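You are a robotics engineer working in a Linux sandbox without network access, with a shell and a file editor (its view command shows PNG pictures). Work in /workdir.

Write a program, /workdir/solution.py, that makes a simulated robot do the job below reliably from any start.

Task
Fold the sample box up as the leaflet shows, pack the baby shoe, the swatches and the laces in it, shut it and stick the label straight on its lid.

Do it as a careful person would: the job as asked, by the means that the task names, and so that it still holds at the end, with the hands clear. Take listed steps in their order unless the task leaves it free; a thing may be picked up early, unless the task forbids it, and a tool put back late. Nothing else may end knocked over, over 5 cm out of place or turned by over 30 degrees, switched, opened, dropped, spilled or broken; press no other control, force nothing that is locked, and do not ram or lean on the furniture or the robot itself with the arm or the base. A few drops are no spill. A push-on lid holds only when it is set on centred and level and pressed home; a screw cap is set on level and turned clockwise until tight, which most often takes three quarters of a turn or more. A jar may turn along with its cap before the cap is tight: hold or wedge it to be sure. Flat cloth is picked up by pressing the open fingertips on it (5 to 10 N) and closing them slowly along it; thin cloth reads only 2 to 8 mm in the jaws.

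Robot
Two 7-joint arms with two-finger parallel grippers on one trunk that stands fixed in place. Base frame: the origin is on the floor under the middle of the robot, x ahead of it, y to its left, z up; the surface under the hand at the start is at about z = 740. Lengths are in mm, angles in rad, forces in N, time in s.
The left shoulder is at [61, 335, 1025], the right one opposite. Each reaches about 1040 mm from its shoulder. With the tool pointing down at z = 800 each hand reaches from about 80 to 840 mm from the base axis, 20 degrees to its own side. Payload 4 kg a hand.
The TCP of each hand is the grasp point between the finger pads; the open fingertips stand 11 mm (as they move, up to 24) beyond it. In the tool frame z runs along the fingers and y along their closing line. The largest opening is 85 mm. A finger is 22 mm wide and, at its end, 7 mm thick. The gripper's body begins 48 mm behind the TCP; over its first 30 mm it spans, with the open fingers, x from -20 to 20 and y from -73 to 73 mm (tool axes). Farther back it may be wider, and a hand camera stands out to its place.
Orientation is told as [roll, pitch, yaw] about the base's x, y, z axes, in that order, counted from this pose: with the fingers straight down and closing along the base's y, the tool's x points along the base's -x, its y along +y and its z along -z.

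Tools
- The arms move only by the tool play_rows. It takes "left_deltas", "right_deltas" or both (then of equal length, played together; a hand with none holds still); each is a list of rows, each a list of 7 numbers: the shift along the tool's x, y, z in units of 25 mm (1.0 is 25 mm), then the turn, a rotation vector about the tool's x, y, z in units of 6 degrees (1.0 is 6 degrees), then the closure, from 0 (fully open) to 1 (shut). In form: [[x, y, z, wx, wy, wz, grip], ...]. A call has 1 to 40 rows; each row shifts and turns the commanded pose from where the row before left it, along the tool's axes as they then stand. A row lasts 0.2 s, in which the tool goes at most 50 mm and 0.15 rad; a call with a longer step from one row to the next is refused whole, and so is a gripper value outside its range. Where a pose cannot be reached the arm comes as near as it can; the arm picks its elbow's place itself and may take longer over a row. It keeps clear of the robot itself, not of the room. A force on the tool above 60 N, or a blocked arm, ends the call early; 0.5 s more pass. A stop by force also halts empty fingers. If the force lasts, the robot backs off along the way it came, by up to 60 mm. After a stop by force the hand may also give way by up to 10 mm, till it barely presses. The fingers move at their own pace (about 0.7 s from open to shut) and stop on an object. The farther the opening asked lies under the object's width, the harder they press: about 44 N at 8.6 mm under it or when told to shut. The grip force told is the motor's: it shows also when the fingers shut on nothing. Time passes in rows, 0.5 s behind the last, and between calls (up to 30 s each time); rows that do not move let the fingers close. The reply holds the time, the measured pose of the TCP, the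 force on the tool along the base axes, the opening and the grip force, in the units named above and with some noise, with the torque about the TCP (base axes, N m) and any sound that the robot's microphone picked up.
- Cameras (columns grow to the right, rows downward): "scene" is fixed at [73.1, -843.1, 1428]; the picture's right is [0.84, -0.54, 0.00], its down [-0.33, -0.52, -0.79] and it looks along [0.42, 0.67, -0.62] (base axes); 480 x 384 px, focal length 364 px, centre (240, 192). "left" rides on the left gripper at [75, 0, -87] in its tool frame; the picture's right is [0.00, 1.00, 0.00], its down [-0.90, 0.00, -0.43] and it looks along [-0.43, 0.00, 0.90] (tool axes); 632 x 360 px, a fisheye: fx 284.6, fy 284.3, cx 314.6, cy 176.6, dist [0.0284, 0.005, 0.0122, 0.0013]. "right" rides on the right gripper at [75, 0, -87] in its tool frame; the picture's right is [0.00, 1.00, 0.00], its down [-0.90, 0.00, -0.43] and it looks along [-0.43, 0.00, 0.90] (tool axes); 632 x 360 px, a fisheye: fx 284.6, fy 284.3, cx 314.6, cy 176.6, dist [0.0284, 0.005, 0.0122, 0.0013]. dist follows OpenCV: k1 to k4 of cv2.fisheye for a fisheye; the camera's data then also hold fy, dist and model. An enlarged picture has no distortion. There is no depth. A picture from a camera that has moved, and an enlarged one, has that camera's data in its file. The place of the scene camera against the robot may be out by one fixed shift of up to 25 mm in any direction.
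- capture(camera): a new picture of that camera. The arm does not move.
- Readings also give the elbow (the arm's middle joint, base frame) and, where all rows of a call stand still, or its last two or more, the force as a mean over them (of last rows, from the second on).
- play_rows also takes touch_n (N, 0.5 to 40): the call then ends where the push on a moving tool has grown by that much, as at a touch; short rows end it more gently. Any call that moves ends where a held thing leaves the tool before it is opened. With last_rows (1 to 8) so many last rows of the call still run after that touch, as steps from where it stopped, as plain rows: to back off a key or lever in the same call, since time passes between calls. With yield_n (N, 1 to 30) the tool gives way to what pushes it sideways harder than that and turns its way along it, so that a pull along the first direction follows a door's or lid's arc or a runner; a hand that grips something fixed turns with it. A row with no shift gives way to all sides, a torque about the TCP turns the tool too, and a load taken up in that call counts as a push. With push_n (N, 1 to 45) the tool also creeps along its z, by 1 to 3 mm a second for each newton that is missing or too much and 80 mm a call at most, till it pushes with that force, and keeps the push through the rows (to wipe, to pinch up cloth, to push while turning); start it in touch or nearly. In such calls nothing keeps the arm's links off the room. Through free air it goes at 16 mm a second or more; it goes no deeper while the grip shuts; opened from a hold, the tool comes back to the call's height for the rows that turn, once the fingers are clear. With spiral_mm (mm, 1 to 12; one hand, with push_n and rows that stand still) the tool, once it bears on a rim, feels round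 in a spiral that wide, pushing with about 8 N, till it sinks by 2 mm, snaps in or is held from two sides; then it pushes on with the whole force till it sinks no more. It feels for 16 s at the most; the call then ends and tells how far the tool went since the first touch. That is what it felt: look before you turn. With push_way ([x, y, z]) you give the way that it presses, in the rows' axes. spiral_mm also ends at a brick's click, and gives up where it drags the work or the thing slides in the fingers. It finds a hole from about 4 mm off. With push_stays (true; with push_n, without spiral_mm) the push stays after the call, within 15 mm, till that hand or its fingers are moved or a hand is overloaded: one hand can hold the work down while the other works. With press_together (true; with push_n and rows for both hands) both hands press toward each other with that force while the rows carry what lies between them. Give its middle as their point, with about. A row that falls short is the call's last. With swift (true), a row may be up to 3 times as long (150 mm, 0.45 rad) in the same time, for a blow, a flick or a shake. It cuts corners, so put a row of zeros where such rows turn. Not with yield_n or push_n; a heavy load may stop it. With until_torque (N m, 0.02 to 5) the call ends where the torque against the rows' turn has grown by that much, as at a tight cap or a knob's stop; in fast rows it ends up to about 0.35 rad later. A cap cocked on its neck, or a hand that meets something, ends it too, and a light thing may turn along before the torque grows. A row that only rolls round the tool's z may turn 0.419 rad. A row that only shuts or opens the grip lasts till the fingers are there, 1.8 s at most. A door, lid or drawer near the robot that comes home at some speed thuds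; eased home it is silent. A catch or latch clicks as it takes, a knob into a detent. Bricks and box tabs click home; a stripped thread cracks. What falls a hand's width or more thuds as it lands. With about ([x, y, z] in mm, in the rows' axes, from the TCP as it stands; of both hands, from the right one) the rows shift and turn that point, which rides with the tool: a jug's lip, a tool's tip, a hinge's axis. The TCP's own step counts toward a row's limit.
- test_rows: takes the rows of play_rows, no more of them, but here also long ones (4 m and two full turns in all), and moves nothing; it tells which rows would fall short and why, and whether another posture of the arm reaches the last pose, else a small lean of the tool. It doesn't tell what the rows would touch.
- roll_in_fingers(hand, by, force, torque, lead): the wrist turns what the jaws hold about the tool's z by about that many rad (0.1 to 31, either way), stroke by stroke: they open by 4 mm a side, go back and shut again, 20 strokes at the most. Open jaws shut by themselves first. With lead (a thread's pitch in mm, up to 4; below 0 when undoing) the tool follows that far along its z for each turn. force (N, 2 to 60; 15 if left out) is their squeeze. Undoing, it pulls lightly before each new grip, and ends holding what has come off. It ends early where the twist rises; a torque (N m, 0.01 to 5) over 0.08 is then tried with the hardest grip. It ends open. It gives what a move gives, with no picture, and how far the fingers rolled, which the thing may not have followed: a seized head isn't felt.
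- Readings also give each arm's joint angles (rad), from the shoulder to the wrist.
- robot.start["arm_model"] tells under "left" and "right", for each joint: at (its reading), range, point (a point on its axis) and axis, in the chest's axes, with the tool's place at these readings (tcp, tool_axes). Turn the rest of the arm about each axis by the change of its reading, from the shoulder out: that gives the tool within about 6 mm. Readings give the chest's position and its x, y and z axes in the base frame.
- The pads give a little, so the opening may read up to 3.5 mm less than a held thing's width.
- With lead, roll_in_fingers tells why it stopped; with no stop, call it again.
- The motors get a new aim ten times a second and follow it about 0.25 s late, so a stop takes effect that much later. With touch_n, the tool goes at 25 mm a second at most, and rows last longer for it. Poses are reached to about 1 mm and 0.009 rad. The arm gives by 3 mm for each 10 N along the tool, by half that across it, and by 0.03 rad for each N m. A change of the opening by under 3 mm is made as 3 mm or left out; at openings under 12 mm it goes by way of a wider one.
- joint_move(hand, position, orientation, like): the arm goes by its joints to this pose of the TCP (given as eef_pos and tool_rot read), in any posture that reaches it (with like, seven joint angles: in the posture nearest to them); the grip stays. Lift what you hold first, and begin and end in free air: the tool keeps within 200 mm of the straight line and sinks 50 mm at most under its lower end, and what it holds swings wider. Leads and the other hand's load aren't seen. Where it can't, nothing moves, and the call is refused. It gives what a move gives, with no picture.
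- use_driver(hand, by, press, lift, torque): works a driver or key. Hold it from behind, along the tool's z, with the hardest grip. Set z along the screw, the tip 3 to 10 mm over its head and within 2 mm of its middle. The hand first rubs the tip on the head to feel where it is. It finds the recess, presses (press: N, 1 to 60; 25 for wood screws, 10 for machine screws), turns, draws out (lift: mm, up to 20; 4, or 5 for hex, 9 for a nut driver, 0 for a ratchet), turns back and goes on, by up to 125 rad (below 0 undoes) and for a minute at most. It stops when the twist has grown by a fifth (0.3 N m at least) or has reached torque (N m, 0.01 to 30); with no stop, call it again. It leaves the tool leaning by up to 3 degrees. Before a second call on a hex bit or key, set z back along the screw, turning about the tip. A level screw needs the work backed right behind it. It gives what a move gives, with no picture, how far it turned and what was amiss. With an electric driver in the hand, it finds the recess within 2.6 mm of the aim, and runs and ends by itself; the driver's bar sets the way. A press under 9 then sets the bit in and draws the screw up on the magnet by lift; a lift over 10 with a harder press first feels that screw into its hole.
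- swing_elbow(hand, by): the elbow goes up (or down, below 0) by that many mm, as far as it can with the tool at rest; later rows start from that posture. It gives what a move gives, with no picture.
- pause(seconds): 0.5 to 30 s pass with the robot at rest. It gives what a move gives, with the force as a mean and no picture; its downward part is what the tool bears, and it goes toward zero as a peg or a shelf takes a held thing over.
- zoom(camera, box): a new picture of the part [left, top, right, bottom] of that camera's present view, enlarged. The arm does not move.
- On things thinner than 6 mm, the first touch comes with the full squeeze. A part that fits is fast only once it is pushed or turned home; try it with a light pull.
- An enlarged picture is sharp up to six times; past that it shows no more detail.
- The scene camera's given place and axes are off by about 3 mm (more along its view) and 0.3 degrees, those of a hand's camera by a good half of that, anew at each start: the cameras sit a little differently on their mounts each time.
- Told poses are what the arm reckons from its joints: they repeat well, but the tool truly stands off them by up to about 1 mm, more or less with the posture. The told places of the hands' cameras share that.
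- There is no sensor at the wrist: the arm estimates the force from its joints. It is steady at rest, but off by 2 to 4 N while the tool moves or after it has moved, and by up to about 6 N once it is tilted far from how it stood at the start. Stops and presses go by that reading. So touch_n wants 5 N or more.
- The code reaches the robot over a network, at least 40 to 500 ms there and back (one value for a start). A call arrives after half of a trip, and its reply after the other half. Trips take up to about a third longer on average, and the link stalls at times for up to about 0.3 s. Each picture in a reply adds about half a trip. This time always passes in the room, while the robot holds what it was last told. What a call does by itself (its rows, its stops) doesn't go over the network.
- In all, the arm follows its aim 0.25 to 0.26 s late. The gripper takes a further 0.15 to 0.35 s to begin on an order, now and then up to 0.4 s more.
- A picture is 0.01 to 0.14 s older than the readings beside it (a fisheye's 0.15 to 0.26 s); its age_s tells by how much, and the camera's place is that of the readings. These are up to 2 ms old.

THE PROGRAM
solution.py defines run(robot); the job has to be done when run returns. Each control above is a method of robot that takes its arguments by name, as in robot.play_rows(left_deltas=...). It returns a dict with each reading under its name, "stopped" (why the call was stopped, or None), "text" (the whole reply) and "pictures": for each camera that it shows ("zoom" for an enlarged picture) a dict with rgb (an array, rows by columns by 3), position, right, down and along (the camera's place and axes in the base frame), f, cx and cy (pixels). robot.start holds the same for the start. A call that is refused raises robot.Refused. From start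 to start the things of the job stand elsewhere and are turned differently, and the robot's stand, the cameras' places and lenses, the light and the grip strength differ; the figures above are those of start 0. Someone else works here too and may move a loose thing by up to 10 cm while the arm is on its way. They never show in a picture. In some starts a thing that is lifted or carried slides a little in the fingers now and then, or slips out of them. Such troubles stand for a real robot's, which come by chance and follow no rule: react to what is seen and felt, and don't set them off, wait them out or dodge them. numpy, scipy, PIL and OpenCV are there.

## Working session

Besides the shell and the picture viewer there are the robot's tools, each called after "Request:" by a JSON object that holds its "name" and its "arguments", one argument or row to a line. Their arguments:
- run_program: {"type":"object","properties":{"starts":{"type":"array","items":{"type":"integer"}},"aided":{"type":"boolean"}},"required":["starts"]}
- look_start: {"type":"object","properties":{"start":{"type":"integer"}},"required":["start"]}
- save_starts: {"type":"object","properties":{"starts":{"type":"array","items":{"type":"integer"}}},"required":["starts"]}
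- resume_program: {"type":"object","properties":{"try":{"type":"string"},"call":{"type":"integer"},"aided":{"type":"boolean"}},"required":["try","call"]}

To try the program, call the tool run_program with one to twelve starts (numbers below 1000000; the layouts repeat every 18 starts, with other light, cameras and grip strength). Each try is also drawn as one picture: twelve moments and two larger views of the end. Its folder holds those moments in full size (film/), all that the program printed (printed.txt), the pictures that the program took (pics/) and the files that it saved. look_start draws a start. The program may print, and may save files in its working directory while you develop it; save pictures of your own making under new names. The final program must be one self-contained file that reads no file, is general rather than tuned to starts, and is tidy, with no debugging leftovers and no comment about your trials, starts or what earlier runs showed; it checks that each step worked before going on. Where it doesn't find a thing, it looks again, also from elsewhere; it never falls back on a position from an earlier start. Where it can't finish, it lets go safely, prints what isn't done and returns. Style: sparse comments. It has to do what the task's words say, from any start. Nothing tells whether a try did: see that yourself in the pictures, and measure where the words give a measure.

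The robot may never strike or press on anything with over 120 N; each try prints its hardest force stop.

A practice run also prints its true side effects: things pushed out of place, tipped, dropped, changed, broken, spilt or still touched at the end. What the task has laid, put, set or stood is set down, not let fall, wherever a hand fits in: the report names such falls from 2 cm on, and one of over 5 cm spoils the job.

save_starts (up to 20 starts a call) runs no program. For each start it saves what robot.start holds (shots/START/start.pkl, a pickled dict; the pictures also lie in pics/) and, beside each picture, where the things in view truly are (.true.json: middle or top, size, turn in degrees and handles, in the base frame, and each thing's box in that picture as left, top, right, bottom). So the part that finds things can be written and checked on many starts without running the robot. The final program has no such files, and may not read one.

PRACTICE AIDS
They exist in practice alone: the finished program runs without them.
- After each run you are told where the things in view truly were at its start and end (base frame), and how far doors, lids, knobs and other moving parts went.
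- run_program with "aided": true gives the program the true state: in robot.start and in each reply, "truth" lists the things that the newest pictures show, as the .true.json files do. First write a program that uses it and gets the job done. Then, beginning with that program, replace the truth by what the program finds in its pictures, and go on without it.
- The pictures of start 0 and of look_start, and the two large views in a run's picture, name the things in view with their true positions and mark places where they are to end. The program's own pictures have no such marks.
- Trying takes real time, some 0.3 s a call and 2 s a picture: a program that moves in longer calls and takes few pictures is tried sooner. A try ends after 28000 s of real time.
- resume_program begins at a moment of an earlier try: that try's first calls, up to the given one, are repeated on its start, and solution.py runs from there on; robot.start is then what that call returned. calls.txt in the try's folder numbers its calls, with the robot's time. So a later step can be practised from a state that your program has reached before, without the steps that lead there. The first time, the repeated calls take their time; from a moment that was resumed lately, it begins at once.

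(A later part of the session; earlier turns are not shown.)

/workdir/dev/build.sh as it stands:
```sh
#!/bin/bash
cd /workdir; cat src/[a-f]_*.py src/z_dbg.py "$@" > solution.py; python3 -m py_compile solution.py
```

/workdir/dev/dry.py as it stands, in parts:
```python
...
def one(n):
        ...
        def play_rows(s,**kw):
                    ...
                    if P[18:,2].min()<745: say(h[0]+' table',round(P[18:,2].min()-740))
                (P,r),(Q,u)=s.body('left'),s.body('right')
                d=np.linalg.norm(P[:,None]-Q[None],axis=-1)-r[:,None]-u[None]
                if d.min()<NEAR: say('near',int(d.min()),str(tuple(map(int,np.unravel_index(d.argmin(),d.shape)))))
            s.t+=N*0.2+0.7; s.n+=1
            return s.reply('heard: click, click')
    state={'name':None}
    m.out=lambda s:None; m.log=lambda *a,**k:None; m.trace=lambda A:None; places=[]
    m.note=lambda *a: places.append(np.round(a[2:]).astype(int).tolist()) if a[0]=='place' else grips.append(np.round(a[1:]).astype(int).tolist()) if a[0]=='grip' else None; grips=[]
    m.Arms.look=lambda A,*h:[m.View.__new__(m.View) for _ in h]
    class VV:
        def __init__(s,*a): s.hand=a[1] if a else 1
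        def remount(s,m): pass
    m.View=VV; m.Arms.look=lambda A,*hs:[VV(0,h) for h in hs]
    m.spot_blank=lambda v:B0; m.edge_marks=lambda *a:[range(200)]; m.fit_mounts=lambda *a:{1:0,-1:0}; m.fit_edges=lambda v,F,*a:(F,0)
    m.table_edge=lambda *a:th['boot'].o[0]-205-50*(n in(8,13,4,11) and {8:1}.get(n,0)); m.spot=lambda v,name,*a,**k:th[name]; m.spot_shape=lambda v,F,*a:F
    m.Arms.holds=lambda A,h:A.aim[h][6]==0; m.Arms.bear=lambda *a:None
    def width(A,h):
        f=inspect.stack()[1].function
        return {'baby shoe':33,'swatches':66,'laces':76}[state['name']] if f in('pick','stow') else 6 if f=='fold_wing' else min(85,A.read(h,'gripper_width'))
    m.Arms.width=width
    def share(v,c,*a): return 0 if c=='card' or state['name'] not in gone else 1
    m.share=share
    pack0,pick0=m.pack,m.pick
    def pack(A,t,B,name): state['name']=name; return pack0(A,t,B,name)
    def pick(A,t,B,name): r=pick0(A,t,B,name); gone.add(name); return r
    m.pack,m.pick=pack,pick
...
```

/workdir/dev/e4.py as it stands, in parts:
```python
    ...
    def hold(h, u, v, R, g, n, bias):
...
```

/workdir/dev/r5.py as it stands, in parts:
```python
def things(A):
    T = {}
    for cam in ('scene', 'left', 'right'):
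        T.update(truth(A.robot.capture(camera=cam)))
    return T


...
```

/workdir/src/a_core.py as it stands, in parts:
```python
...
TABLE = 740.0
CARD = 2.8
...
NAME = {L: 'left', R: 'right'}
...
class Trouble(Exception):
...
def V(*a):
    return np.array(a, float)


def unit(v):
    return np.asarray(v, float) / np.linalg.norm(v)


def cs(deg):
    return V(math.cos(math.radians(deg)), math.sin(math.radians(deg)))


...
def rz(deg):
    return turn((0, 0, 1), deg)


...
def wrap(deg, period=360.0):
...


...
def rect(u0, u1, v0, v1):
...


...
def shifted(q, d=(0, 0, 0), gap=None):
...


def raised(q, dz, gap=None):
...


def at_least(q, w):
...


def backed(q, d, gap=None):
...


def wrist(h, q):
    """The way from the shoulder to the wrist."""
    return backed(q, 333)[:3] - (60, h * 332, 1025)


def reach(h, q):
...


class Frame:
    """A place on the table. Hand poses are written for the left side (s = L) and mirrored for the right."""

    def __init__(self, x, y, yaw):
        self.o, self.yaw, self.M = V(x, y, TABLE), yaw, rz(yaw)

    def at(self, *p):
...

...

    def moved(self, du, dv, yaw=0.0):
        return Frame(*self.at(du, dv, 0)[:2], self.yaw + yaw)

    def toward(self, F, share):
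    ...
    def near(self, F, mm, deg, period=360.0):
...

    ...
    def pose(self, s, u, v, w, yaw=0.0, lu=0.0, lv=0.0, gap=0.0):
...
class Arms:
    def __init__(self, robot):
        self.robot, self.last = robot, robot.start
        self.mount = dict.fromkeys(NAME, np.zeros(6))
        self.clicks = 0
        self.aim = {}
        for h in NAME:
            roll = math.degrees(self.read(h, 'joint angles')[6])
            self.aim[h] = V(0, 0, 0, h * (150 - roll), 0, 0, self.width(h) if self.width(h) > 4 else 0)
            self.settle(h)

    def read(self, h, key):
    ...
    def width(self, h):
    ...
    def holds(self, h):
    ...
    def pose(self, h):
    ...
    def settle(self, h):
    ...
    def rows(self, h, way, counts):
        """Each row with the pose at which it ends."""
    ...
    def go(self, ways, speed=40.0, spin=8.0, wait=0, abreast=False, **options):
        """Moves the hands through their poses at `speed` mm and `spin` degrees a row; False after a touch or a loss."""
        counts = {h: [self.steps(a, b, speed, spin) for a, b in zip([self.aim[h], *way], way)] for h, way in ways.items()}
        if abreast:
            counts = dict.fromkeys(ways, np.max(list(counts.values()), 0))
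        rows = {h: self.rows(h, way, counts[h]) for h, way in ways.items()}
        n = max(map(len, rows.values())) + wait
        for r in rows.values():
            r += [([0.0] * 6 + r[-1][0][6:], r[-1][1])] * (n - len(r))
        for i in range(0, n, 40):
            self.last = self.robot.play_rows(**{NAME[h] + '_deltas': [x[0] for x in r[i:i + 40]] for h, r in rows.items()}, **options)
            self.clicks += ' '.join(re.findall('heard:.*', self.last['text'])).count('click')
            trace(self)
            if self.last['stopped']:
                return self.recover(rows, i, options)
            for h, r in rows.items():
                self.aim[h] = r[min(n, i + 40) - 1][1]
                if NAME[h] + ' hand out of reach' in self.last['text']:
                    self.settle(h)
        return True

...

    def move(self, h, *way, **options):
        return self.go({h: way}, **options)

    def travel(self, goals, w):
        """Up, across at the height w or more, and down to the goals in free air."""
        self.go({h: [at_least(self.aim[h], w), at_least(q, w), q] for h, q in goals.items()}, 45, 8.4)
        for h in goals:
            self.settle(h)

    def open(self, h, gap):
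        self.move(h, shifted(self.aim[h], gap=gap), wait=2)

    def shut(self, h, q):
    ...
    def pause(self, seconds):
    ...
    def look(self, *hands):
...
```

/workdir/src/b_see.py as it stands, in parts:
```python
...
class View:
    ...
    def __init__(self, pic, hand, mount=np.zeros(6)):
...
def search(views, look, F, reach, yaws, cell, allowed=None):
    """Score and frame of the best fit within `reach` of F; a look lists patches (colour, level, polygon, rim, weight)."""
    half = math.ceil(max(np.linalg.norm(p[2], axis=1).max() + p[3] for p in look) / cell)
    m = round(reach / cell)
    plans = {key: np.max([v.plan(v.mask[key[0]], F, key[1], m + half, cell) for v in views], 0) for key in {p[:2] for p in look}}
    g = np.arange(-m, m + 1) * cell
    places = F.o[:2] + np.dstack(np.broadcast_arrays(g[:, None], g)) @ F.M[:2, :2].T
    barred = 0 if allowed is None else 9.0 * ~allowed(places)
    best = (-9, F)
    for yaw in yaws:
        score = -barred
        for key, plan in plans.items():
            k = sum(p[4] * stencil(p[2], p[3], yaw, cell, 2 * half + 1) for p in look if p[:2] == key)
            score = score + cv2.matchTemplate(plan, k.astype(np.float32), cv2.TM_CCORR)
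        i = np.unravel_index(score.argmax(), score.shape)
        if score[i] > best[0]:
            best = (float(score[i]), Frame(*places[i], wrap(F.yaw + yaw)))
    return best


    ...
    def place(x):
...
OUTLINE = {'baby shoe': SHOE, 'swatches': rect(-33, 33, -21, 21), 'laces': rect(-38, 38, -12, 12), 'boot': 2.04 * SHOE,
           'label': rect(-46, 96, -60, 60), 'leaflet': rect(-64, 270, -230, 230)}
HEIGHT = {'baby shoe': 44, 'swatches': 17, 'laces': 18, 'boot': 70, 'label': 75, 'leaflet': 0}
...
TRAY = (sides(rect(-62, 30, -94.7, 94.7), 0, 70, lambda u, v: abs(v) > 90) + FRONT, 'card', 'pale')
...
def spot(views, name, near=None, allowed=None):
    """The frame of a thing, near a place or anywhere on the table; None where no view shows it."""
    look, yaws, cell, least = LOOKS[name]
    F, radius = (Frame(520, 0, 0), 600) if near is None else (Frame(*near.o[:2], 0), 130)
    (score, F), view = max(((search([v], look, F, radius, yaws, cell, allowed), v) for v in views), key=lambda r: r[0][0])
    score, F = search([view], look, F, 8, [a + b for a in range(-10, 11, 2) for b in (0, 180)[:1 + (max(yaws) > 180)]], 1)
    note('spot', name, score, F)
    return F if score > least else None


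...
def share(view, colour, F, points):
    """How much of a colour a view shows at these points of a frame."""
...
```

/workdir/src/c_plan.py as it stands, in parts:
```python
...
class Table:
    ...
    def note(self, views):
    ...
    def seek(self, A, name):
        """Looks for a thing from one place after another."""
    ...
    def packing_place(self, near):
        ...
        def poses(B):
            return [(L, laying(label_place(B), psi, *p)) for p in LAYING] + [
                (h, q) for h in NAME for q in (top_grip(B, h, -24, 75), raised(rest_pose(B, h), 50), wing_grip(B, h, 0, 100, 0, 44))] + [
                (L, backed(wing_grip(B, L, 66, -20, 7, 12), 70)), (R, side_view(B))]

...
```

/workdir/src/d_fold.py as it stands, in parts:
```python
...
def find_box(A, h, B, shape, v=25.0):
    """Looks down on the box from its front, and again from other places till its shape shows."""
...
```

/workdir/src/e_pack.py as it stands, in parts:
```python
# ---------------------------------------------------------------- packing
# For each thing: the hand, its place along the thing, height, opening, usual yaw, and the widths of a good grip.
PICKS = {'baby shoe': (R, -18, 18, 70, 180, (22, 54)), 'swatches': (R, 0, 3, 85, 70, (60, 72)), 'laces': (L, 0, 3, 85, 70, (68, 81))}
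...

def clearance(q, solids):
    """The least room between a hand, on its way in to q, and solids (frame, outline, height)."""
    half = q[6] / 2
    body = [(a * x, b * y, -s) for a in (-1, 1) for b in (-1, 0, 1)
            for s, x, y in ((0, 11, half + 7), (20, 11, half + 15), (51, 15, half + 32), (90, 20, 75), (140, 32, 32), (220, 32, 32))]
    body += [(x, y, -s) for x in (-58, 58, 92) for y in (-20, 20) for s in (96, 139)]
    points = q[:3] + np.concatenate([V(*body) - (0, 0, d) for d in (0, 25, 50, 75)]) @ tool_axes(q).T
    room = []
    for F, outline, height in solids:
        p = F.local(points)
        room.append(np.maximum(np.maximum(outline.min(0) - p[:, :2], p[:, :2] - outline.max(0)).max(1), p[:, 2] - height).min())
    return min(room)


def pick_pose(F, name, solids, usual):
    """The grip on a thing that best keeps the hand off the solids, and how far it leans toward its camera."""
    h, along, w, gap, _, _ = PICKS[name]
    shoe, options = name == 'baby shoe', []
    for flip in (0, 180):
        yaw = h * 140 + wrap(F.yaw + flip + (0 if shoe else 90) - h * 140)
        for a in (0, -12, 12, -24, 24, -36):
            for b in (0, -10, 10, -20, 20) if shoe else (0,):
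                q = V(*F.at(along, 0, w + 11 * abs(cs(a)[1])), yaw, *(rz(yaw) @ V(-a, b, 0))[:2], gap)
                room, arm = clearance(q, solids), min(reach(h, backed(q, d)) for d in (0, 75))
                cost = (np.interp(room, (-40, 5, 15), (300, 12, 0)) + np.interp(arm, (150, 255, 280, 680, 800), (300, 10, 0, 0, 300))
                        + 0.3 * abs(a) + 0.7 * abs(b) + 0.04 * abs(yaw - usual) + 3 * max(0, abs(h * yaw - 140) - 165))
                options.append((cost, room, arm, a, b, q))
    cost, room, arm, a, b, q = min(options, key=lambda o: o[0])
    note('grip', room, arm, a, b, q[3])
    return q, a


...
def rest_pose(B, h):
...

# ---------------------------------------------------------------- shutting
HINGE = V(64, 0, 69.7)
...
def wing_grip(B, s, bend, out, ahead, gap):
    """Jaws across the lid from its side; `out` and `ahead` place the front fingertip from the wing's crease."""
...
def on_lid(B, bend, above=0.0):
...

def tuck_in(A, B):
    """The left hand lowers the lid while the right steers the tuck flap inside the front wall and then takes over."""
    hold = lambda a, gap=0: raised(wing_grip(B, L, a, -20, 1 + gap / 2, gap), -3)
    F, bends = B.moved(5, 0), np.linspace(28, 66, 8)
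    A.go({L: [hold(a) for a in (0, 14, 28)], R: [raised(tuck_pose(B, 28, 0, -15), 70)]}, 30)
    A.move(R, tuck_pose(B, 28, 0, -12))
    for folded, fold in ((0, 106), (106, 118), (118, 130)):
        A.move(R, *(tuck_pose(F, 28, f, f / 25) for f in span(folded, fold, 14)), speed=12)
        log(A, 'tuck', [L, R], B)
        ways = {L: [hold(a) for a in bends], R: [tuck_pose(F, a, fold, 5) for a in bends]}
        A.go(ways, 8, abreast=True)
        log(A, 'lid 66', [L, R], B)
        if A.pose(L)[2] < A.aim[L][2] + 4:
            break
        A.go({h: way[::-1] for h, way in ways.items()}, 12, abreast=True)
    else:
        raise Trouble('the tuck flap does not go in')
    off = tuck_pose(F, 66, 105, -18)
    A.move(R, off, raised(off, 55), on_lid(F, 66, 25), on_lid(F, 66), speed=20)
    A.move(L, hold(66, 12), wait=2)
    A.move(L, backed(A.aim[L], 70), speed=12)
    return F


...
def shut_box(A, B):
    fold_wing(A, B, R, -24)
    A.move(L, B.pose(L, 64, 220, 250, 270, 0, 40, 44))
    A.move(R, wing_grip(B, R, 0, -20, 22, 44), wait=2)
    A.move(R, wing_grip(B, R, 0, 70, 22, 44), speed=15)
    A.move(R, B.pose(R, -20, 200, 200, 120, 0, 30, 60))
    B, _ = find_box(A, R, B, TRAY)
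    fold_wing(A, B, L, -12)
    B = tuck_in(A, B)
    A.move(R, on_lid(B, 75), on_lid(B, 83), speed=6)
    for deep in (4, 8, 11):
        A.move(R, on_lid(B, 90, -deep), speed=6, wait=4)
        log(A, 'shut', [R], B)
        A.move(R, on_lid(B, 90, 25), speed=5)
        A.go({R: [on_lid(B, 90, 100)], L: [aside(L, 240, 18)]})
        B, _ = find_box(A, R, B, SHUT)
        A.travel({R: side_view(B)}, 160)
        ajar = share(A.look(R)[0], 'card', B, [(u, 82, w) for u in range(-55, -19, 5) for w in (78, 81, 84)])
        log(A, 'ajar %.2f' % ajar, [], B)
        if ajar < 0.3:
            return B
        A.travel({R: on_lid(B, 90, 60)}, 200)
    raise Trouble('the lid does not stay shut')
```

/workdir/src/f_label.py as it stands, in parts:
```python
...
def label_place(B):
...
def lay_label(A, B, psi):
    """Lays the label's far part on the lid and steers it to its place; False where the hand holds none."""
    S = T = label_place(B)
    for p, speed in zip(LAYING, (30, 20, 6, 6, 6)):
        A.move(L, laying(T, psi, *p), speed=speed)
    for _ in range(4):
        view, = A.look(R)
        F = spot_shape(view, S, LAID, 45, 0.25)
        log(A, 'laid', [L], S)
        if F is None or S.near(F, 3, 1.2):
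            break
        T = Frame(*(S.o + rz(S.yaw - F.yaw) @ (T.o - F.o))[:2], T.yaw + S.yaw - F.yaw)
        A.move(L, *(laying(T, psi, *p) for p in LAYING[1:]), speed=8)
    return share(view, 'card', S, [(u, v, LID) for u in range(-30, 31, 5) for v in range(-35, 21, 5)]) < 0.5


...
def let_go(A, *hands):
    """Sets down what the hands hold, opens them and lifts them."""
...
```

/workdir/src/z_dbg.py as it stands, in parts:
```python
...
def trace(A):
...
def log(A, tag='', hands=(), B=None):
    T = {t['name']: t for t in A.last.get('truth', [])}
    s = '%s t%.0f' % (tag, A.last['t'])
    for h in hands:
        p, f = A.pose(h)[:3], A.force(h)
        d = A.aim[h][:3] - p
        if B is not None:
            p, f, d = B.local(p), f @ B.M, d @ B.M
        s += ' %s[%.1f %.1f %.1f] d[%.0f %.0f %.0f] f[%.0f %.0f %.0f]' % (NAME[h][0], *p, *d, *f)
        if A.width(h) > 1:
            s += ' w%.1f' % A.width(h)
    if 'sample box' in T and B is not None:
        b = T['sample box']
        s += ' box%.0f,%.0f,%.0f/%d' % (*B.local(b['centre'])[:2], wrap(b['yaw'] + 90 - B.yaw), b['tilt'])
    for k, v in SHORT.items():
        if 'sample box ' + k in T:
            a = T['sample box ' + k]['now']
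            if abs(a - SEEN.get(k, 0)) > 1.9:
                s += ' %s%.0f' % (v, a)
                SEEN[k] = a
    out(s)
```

```bash
cd /workdir; cp -r src tmp/src_045; python3 - <<'EOF'
import re
def sub(f, a, b, n=1):
    s=open(f).read(); assert s.count(a)>=1, (f,a); 
    if n==1: assert s.count(a)==1,(f,a,s.count(a))
    open(f,'w').write(s.replace(a,b))
def between(f, a, b, new):
    s=open(f).read(); i=s.index(a); j=s.index(b,i); open(f,'w').write(s[:i]+new+s[j:])
c='src/a_core.py'
sub(c,'''def wrist(h, q):
    """The way from the shoulder to the wrist."""
    return backed(q, 333)[:3] - (60, h * 332, 1025)
''','''def turned(q, deg):
    return V(*q[:3], q[3] + deg, *(rz(deg)[:2, :2] @ q[4:6]), q[6])


def shoulder(h):
    return V(60, h * 332, 1025)


def wrist(h, q):
    """The way from the shoulder to the wrist."""
    return backed(q, 333)[:3] - shoulder(h)
''')
sub(c,'''    def __init__(self, x, y, yaw):
        self.o, self.yaw, self.M = V(x, y, TABLE), yaw, rz(yaw)
''','''    def __init__(self, x, y, yaw, z=TABLE):
        self.o, self.yaw, self.M = V(x, y, z), yaw, rz(yaw)
''')
sub(c,'''    def moved(self, du, dv, yaw=0.0):
        return Frame(*self.at(du, dv, 0)[:2], self.yaw + yaw)
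''','''    def moved(self, du, dv, yaw=0.0, dw=0.0):
        return Frame(*self.at(du, dv, 0)[:2], self.yaw + yaw, self.o[2] + dw)
''')
sub(c,"        self.clicks = 0\n        self.aim = {}","        self.clicks = self.strain = 0\n        self.aim = {}")
between(c,"        for i in range(0, n, 40):","    def move(self, h",'''        held = [h for h in ways if self.holds(h)]
        for i in range(0, n, 40):
            self.last = self.robot.play_rows(**{NAME[h] + '_deltas': [x[0] for x in r[i:i + 40]] for h, r in rows.items()}, **options)
            self.clicks += ' '.join(re.findall('heard:.*', self.last['text'])).count('click')
            trace(self)
            why = self.last['stopped'] or ''.join(re.findall(r'\\w+ hand out of reach.*', self.last['text'])[:1])
            if why:
                return self.recover(why, {h: r[i:] for h, r in rows.items()}, held, options)
            for h, r in rows.items():
                self.aim[h] = r[min(n, i + 40) - 1][1]
        self.strain = 0
        return True

    def recover(self, why, rows, held, options):
        """Takes up the poses after a call that ended early, and goes on where nothing was hit or lost."""
        row = re.search(r'row (\\d+)', why)
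        done, culprit = int(row.group(1)) - 1 if row else 0, L if 'left hand' in why else R
        rest = {h: [shifted(q, gap=85 * (1 - x[6])) for x, q in r[done:]] for h, r in rows.items()}
        for h, way in rest.items():
            self.aim[h] = way[0]
        for h in NAME if self.last['stopped'] else [culprit]:
            self.settle(h)
        if 'as was asked' in why:
            return False
        if 'left the tool' in why:
            if culprit in held and self.aim[culprit][6] == 0:
                self.pause(1)
                if not self.holds(culprit):
                    return False
        elif 'out of reach' in why and self.strain < 6:
            self.lift_elbow(culprit, 30)
            self.strain += 1
            if self.strain > 1 and len(rest[culprit]) == 1 and np.linalg.norm((rest[culprit][0] - self.aim[culprit])[:3]) < 20:
                self.strain = 0
                return True
            rest = {h: way[min(self.strain, len(way) - 1):] for h, way in rest.items()}
        else:
            raise Trouble(why)
        return self.go(rest, 46, 8.5, **options)

    def slant(self, h):
        """How far the elbow stands beside its highest place."""
        return (self.read(h, 'elbow') - shoulder(h)) @ unit(np.cross((0, 0, h), wrist(h, self.aim[h])))

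    def lift_elbow(self, h, slack):
        for _ in range(3):
            if abs(self.slant(h)) > slack:
                before = self.slant(h)
                self.last = self.robot.swing_elbow(hand=NAME[h], by=300)
                note('elbow', NAME[h], before, self.slant(h))

''')
sub(c,'''        for h in goals:
            self.settle(h)

    def open''','''        for h in goals:
            if not self.holds(-h):
                self.lift_elbow(h, 110)
            self.settle(h)

    def open''')
b='src/b_see.py'
sub(b,"best = (float(score[i]), Frame(*places[i], wrap(F.yaw + yaw)))","best = (float(score[i]), Frame(*places[i], wrap(F.yaw + yaw), F.o[2]))")
sub(b,"(Frame(*near.o[:2], 0), 130)","(near.moved(0, 0, -near.yaw), 130)")
p='src/c_plan.py'
sub(p,"raised(rest_pose(B, h), 50), ","lane(B, h, 0, 60), ")
e='src/e_pack.py'
between(e,"# For each thing: the hand","def clearance",'''# For each thing: the hand, the grip's place along the thing and its height, the opening, and the widths of a good grip.
PICKS = {'baby shoe': (R, -18, 18, 70, (22, 54)), 'swatches': (R, 0, 3, 85, (60, 72)), 'laces': (L, 0, 3, 85, (68, 81))}
# Where each thing goes in the tray: u, the level that it rests on, the hand's yaw and its lean along u.
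BERTHS = {'baby shoe': (23, CARD, 90, -14), 'swatches': (-28, CARD, 0, 0), 'laces': (-26, CARD + HEIGHT['swatches'], 0, 0)}
BOX = [(rect(-66, 66, -95, 95), 72), (rect(60, 160, -145, 145), 230)]
WALLS = [(rect(-200, -63, -200, 200), 70), (rect(63, 200, -200, 200), 70), (rect(90, 200, -200, 200), 230),
         (rect(-200, 200, 85, 200), 71), (rect(-200, 200, -200, -85), 71)]


def lane(B, h, yaw, gap):
    return B.pose(h, -20, 250, 140, yaw, gap=gap)


''')
between(e,"def pick_pose","# ---------------------------------------------------------------- shutting",'''def pick_pose(F, name, gap, solids, usual):
    """The grip on a thing that best keeps the hand off the solids, how far it leans toward its camera, and its room."""
    h, along, w, _, _ = PICKS[name]
    shoe, options = name == 'baby shoe', []
    for flip in (0, 180):
        yaw = h * 140 + wrap(F.yaw + flip + (0 if shoe else 90) - h * 140)
        for a in (0, -12, 12, -24, 24, -36):
            for b in (0, -10, 10, -20, 20) if shoe else (0,):
                q = V(*F.at(along, 0, w + 11 * abs(cs(a)[1])), yaw, *(rz(yaw) @ V(-a, b, 0))[:2], gap)
                room, arm = clearance(q, solids), min(reach(h, backed(q, d)) for d in (0, 75))
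                cost = (np.interp(room, (-40, 5, 15), (300, 12, 0)) + np.interp(arm, (150, 255, 280, 680, 800), (300, 10, 0, 0, 300))
                        + 0.3 * abs(a) + 0.7 * abs(b) + 0.04 * abs(yaw - usual) + 3 * max(0, abs(h * yaw - 140) - 165))
                options.append((cost, q, a, room))
    note('grip', *min(options, key=lambda o: o[0])[1:])
    return min(options, key=lambda o: o[0])[1:]


def pick(A, table, B, name, inside):
    """Grips a thing on the table or inside the tray; gives which way it points and the lean of the grip, or None."""
    (h, _, _, gap, (narrowest, widest)), (u, level, yaw, _) = PICKS[name], BERTHS[name]
    if inside:
        F, solids, gap = B.moved(u, 0, 90, level), [(B, *wall) for wall in WALLS], min(gap, widest - 4 + 20 * (gap > 80))
    else:
        F, solids = table.things[name], [(B, *part) for part in BOX]
        solids += [(G, OUTLINE[k], HEIGHT[k]) for k, G in table.things.items() if k != name]
        A.move(h, lane(B, h, 60, 60))
    q, lean, room = pick_pose(F, name, gap, solids, h * (yaw + 60))
    for _ in range(5):
        A.travel({h: backed(q, 85)}, 140)
        G = spot(A.look(h), name, F, table.within)
        if G is None and inside:
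            return None
        G = G or table.seek(A, name)
        same, F = F.near(G, 12, 12, 180), G
        q, lean, room = pick_pose(F, name, gap, solids, A.aim[h][3])
        if inside and room < -5:
            return None
        if same:
            break
    if not inside:
        table.things[name] = F
    A.move(h, backed(q, 75), backed(q, 45), speed=20)
    A.move(h, q, speed=12, touch_n=14)
    if A.pose(h)[2] < q[2] + 5 and A.shut(h, q) and narrowest < A.width(h) < widest:
        log(A, 'gripped', [h])
        return np.sign(cs(q[3]) @ cs(F.yaw)), lean
    log(A, 'missed', [h])
    A.open(h, gap)
    A.move(h, backed(A.aim[h], 85), speed=25)
    return None


def level_way(a, b):
    """Poses from a to b along which the lean turns with the hand, so that what it holds stays level."""
    spin = b[3] - a[3]
    return [turned(a, spin * t) * (1 - t) + turned(b, spin * (t - 1)) * t for t in np.linspace(0, 1, 2 + int(abs(spin) / 45))[1:]]


def stow(A, B, name, toe, lean, inside):
    """Carries the held thing low over the wall and sets it down in the tray; False where it was lost or met the rim."""
    (h, along, w, _, _), (u, level, yaw, lu) = PICKS[name], BERTHS[name]
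    shoe, tilt, grip = name == 'baby shoe', abs(cs(lean)[1]), A.aim[h]
    w += 11 * tilt + (3 if shoe else 12 * tilt)
    P = lambda d, gap=0.0, v=0: B.pose(h, u + d * cs(lu)[1], v + along * toe, level + w + d, yaw, lu, -lean * shoe, gap)
    over = 92 - level
    if inside:
        way = [raised(grip, 12), P(16)]
    else:
        up = at_least(backed(grip, 60), 92 + w)
        way = [backed(grip, 60), up, *level_way(up, P(over, 0, 250)), P(over)]
    if not A.move(h, *way, speed=32):
        return False
    A.move(h, *map(P, (14, 11, 8, 5, 2, -1)), speed=15, touch_n=10)
    log(A, 'set', [h], B)
    if not A.holds(h):
        A.move(h, P(120), speed=20)
        return False
    if A.pose(h)[2] > P(24)[2]:
        A.move(h, P(over + 15), speed=20)
        A.move(h, *way[-2::-1], speed=32)
        let_go(A, h)
        return False
    A.open(h, min(85, A.width(h) + 9))
    A.move(h, P(120, A.aim[h][6]), speed=20)
    return True


def pack(A, table, B, name):
    """Packs a thing till a look into the tray shows it there; one that fell in is taken up and set down properly."""
    h, areas, fell = PICKS[name][0], [], False
    colour, w, least = {'baby shoe': ('red', 25, 1000), 'swatches': ('pale', 20, 300), 'laces': ('blue', 30, 250)}[name]
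    for _ in range(9):
        A.travel({-h: lane(B, -h, 0, 60)}, 140)
        B, view = find_box(A, h, B, TRAY)
        areas.append(9 * 38 * 53 * share(view, colour, B, [(u, v, w) for u in range(-51, 61, 3) for v in range(-78, 79, 3)]))
        log(A, 'in tray %s %d' % (name, areas[-1]), [], B)
        inside = areas[-1] > areas[0] + least
        if inside and not fell:
            table.things.pop(name)
            return B
        grip = pick(A, table, B, name, inside)
        fell = grip is not None and not stow(A, B, name, *grip, inside)
    raise Trouble('the %s cannot be got into the box' % name)


''')
sub(e,'''    A.move(R, off, raised(off, 55), on_lid(F, 66, 25), on_lid(F, 66), speed=20)
    A.move(L, hold(66, 12), wait=2)
    A.move(L, backed(A.aim[L], 70), speed=12)
    return F
''','''    A.move(R, off, raised(off, 55), on_lid(B, 66, 25), on_lid(B, 66, -3), speed=20)
    A.move(L, hold(66, 12), wait=2)
    A.move(L, *(wing_grip(B, L, 66, *p) for p in ((-14, 12, 30), (-4, 16, 36), (70, 16, 36))), speed=8)
    log(A, 'left away', [L, R], B)
''')
sub(e,"    B = tuck_in(A, B)\n","    tuck_in(A, B)\n")
f='src/f_label.py'
sub(f,'''    S = T = label_place(B)
''','''    S, T = label_place(B).moved(3, 0, -3.5), label_place(B).moved(1.5, 0)
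''')
sub(f,'''        if F is None or S.near(F, 3, 1.2):''','''        if F is None or S.near(F, 5, 2.2):''')
sub(f,'''    """Lays the label's far part on the lid and steers it to its place; False where the hand holds none."""
''','''    """Lays the label's far part on the lid and steers it to its place; False where the hand holds none."""
    # While its corner is held up, the label shows a little turned and shifted from where it will lie.
''')
sub(f,"for v in range(-35, 21, 5)]) < 0.5","for v in range(-35, 21, 5)]) < 0.7")
z='src/z_dbg.py'
sub(z,"""        if A.width(h) > 1:""","""        s += ' e%d' % A.slant(h)
        if A.width(h) > 1:""")
EOF
dev/build.sh; sed -n '/^def lay_label/,/^def stick/p' src/f_label.py
```

```text
def lay_label(A, B, psi):
    """Lays the label's far part on the lid and steers it to its place; False where the hand holds none."""
    # While its corner is held up, the label shows a little turned and shifted from where it will lie.
    S, T = label_place(B).moved(3, 0, -3.5), label_place(B).moved(1.5, 0)
    for p, speed in zip(LAYING, (30, 20, 6, 6, 6)):
        A.move(L, laying(T, psi, *p), speed=speed)
    for _ in range(4):
        view, = A.look(R)
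        F = spot_shape(view, S, LAID, 45, 0.25)
        log(A, 'laid', [L], S)
        if F is None or S.near(F, 5, 2.2):
            break
        T = Frame(*(S.o + rz(S.yaw - F.yaw) @ (T.o - F.o))[:2], T.yaw + S.yaw - F.yaw)
        A.move(L, *(laying(T, psi, *p) for p in LAYING[1:]), speed=8)
    return share(view, 'card', S, [(u, v, LID) for u in range(-30, 31, 5) for v in range(-35, 21, 5)]) < 0.7


def stick_label(A, table, B):
```

```bash
cd /workdir; python3 - <<'EOF'
def sub(f, a, b):
    s=open(f).read(); assert s.count(a)==1,(f,a,s.count(a)); open(f,'w').write(s.replace(a,b))
c='src/a_core.py'
sub(c,'''        rest = {h: [shifted(q, gap=85 * (1 - x[6])) for x, q in r[done:]] for h, r in rows.items()}
''','''        rest = {h: [shifted(q, gap=85 * (1 - x[6])) for x, q in rows[h][done:]] if h in rows else [self.aim[h]] for h in NAME}
''')
e='src/e_pack.py'
sub(e,"[(B, *wall) for wall in WALLS], min(gap, widest - 4 + 20 * (gap > 80))","[(B, *wall) for wall in WALLS], gap - 20 * (name == 'baby shoe')")
d='dev/dry.py'
sub(d,"def pick(A,t,B,name): r=pick0(A,t,B,name);","def pick(A,t,B,name,i): r=pick0(A,t,B,name,i);")
sub(d,"grips.append(np.round(a[1:]).astype(int).tolist())","grips.append([int(a[1][3]),int(a[2]),int(a[3])])")
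sub(d,"m.Arms.bear=lambda *a:None","m.Arms.bear=lambda *a:None; m.Arms.lift_elbow=lambda *a:None")
EOF
dev/build.sh; cd dev; NEAR=12 OMP_NUM_THREADS=1 timeout 550 python3 dry.py $(seq 0 17) | cut -c1-170
```

```text
== 0 t479 calls 186 [[460, -130, 0, 15, 300, 613], [390, -140, -12, 18, 291, 655]] psi 75 [[-222, 0, 32], [-14, 0, 35], [52, 0, 49]]
== 1 t471 calls 186 [[520, 40, 24, 3, 279, 619], [480, 30, 0, 29, 316, 641]] psi 80 [[-80, 0, 41], [-8, 0, 34], [79, 0, 65]]
== 2 t479 calls 186 [[460, -10, 0, 3, 316, 611], [460, 10, 0, 30, 292, 616]] psi 80 [[-231, 0, 58], [-74, 0, 17], [134, 12, 60]]
== 3 t479 calls 187 [[400, -50, 3, 13, 264, 530], [390, -20, -18, 12, 280, 601]] psi 80 [[-111, 24, 40], [-245, 0, 18], [66, 0, 53]]
   pick:1044 r short -52 [44, 83, 116, 93, 99, -115, -175]
   pick:1057 r short -53 [47, 86, 106, 98, 95, -106, -175]
   pick:1058 r short -53 [47, 87, 102, 99, 94, -102, -175]
   pick:1059 r short -53 [48, 87, 99, 100, 93, -98, -175]
   stow:1086 r short -53 [47, 86, 103, 99, 95, -102, -175]
   fold_wing:1147 r short -56 [138, -42, 175, 131, 113, -69, -175]
   fold_wing:1161 r short -69 [143, -42, 175, 127, 110, -70, -175]
   fold_wing:1162 r short -39 [145, -42, 171, 131, 102, -63, -175]
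   fold_wing:1163 r short -5 [134, -50, 140, 138, 86, -38, -175]
   find_box:820 r short -10 [175, -45, 99, 103, 46, 73, 72]
   tuck_in:1206 l hits label 6 
== 4 t472 calls 186 [[450, -10, 6, 10, 285, 562], [460, -10, 0, 30, 284, 616]] psi 80 [[-133, 0, 25], [-75, 0, 40], [-18, 0, 24]]
   tuck_in:1206 l hits label -4 
== 5 t477 calls 186 [[463, -10, 0, 15, 319, 614], [463, -10, 0, 30, 287, 618]] psi 80 [[-172, 0, 11], [-54, 0, 36], [143, -36, 0]]
   pick:1058 l hits label 0 
   stow:1086 l short -6 [6, 41, 52, 145, -97, 65, 164]
== 6 t478 calls 186 [[463, 10, 0, 30, 319, 616], [463, 10, -6, 30, 289, 624]] psi 65 [[-194, -12, 14], [-26, 0, 23], [96, 0, 59]]
== 7 t477 calls 186 [[460, -60, 9, 30, 302, 547], [460, -60, -9, 30, 286, 658]] psi 60 [[-211, 0, 38], [-3, -12, 8], [39, 0, 61]]
== 8 t471 calls 186 [[450, -20, 3, 3, 300, 581], [460, -10, 0, 30, 284, 616]] psi 80 [[-161, 0, 14], [-14, 0, 26], [36, 0, 78]]
== 9 t472 calls 186 [[440, 30, 0, 27, 294, 596], [460, 60, 0, 29, 315, 637]] psi 80 [[-104, 0, 81], [-103, -12, 4], [11, -12, 32]]
   tuck_in:1206 l hits label 2 
== 10 t473 calls 186 [[463, 70, -12, 0, 300, 692], [523, 110, -12, 24, 280, 692]] psi 45 [[-169, 0, 39], [-78, 0, 29], [80, 0, 27]]
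   lift_side:866 l hits laces 5 
   peel:719 l hits laces 4 
   tuck_in:1206 l hits label -1 
== 11 t477 calls 186 [[540, -70, 6, 22, 389, 647], [490, -50, 0, 30, 301, 658]] psi 80 [[-200, 12, 46], [24, -12, 14], [67, 0, 50]]
   tuck_in:1206 l hits label 2 
== 12 t471 calls 186 [[450, 20, 6, 30, 279, 566], [430, 50, -3, 30, 308, 601]] psi 80 [[-101, 0, 19], [-17, 0, 55], [67, 0, 153]]
== 13 t477 calls 186 [[440, -120, 6, 17, 285, 550], [460, -90, -3, 30, 290, 659]] psi 80 [[-208, 0, 38], [-71, 0, 29], [1, 0, 50]]
   tuck_in:1206 l hits label -4 
   fetch_label:1277 l short -10 [-41, 81, -29, 52, -29, 117, 42]
== 14 t477 calls 186 [[493, 30, 12, 30, 295, 571], [493, 30, 0, 30, 327, 652]] psi 80 [[-178, 0, 18], [6, -12, 0], [106, 0, 6]]
   pick:1058 r hits boot 0 
   tuck_in:1206 l hits label 3 
== 15 t477 calls 186 [[500, 10, 0, 10, 356, 652], [500, 10, 0, 30, 326, 650]] psi 80 [[-197, 0, 44], [-35, 0, 54], [141, 0, 12]]
   roll_side:900 l hits label 6 
== 16 t477 calls 186 [[440, 100, 0, 30, 297, 610], [390, 40, -9, 30, 289, 556]] psi 75 [[-213, 0, 25], [-57, -12, 26], [-4, 0, 49]]
== 17 t476 calls 186 [[400, -70, 3, 26, 269, 530], [430, -60, -6, 30, 289, 627]] psi 80 [[-161, 0, 7], [-66, 0, 23], [104, 0, 124]]
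   pick:1058 r hits boot 4 
```

```bash
cd /workdir; python3 - <<'EOF'
def sub(f, a, b):
    s=open(f).read(); assert s.count(a)==1,(f,a,s.count(a)); open(f,'w').write(s.replace(a,b))
e='src/e_pack.py'
sub(e,"""    A.move(L, *(wing_grip(B, L, 66, *p) for p in ((-14, 12, 30), (-4, 16, 36), (70, 16, 36))), speed=8)
""","""    A.move(L, *(wing_grip(B, L, 66, *p) for p in ((-14, 12, 30), (-4, 16, 36), (16, 16, 36))),
           raised(wing_grip(B, L, 66, 40, 16, 36), 30), raised(wing_grip(B, L, 66, 75, 16, 36), 50), speed=8)
""")
EOF
dev/build.sh; cd dev; NEAR=12 OMP_NUM_THREADS=1 timeout 550 python3 dry.py 4 10 13 14 | cut -c1-170
```

```text
== 4 t473 calls 186 [[450, -10, 6, 10, 285, 562], [460, -10, 0, 30, 284, 616]] psi 80 [[-133, 0, 25], [-75, 0, 40], [-18, 0, 24]]
== 10 t474 calls 186 [[463, 70, -12, 0, 300, 692], [523, 110, -12, 24, 280, 692]] psi 45 [[-169, 0, 39], [-78, 0, 29], [80, 0, 27]]
   lift_side:866 l hits laces 5 
   peel:719 l hits laces 4 
== 13 t478 calls 186 [[440, -120, 6, 17, 285, 550], [460, -90, -3, 30, 290, 659]] psi 80 [[-208, 0, 38], [-71, 0, 29], [1, 0, 50]]
   fetch_label:1278 l short -9 [-41, 81, -29, 52, -29, 117, 42]
== 14 t477 calls 186 [[493, 30, 12, 30, 295, 571], [493, 30, 0, 30, 327, 652]] psi 80 [[-178, 0, 18], [6, -12, 0], [106, 0, 6]]
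   pick:1058 r hits boot 0 
```

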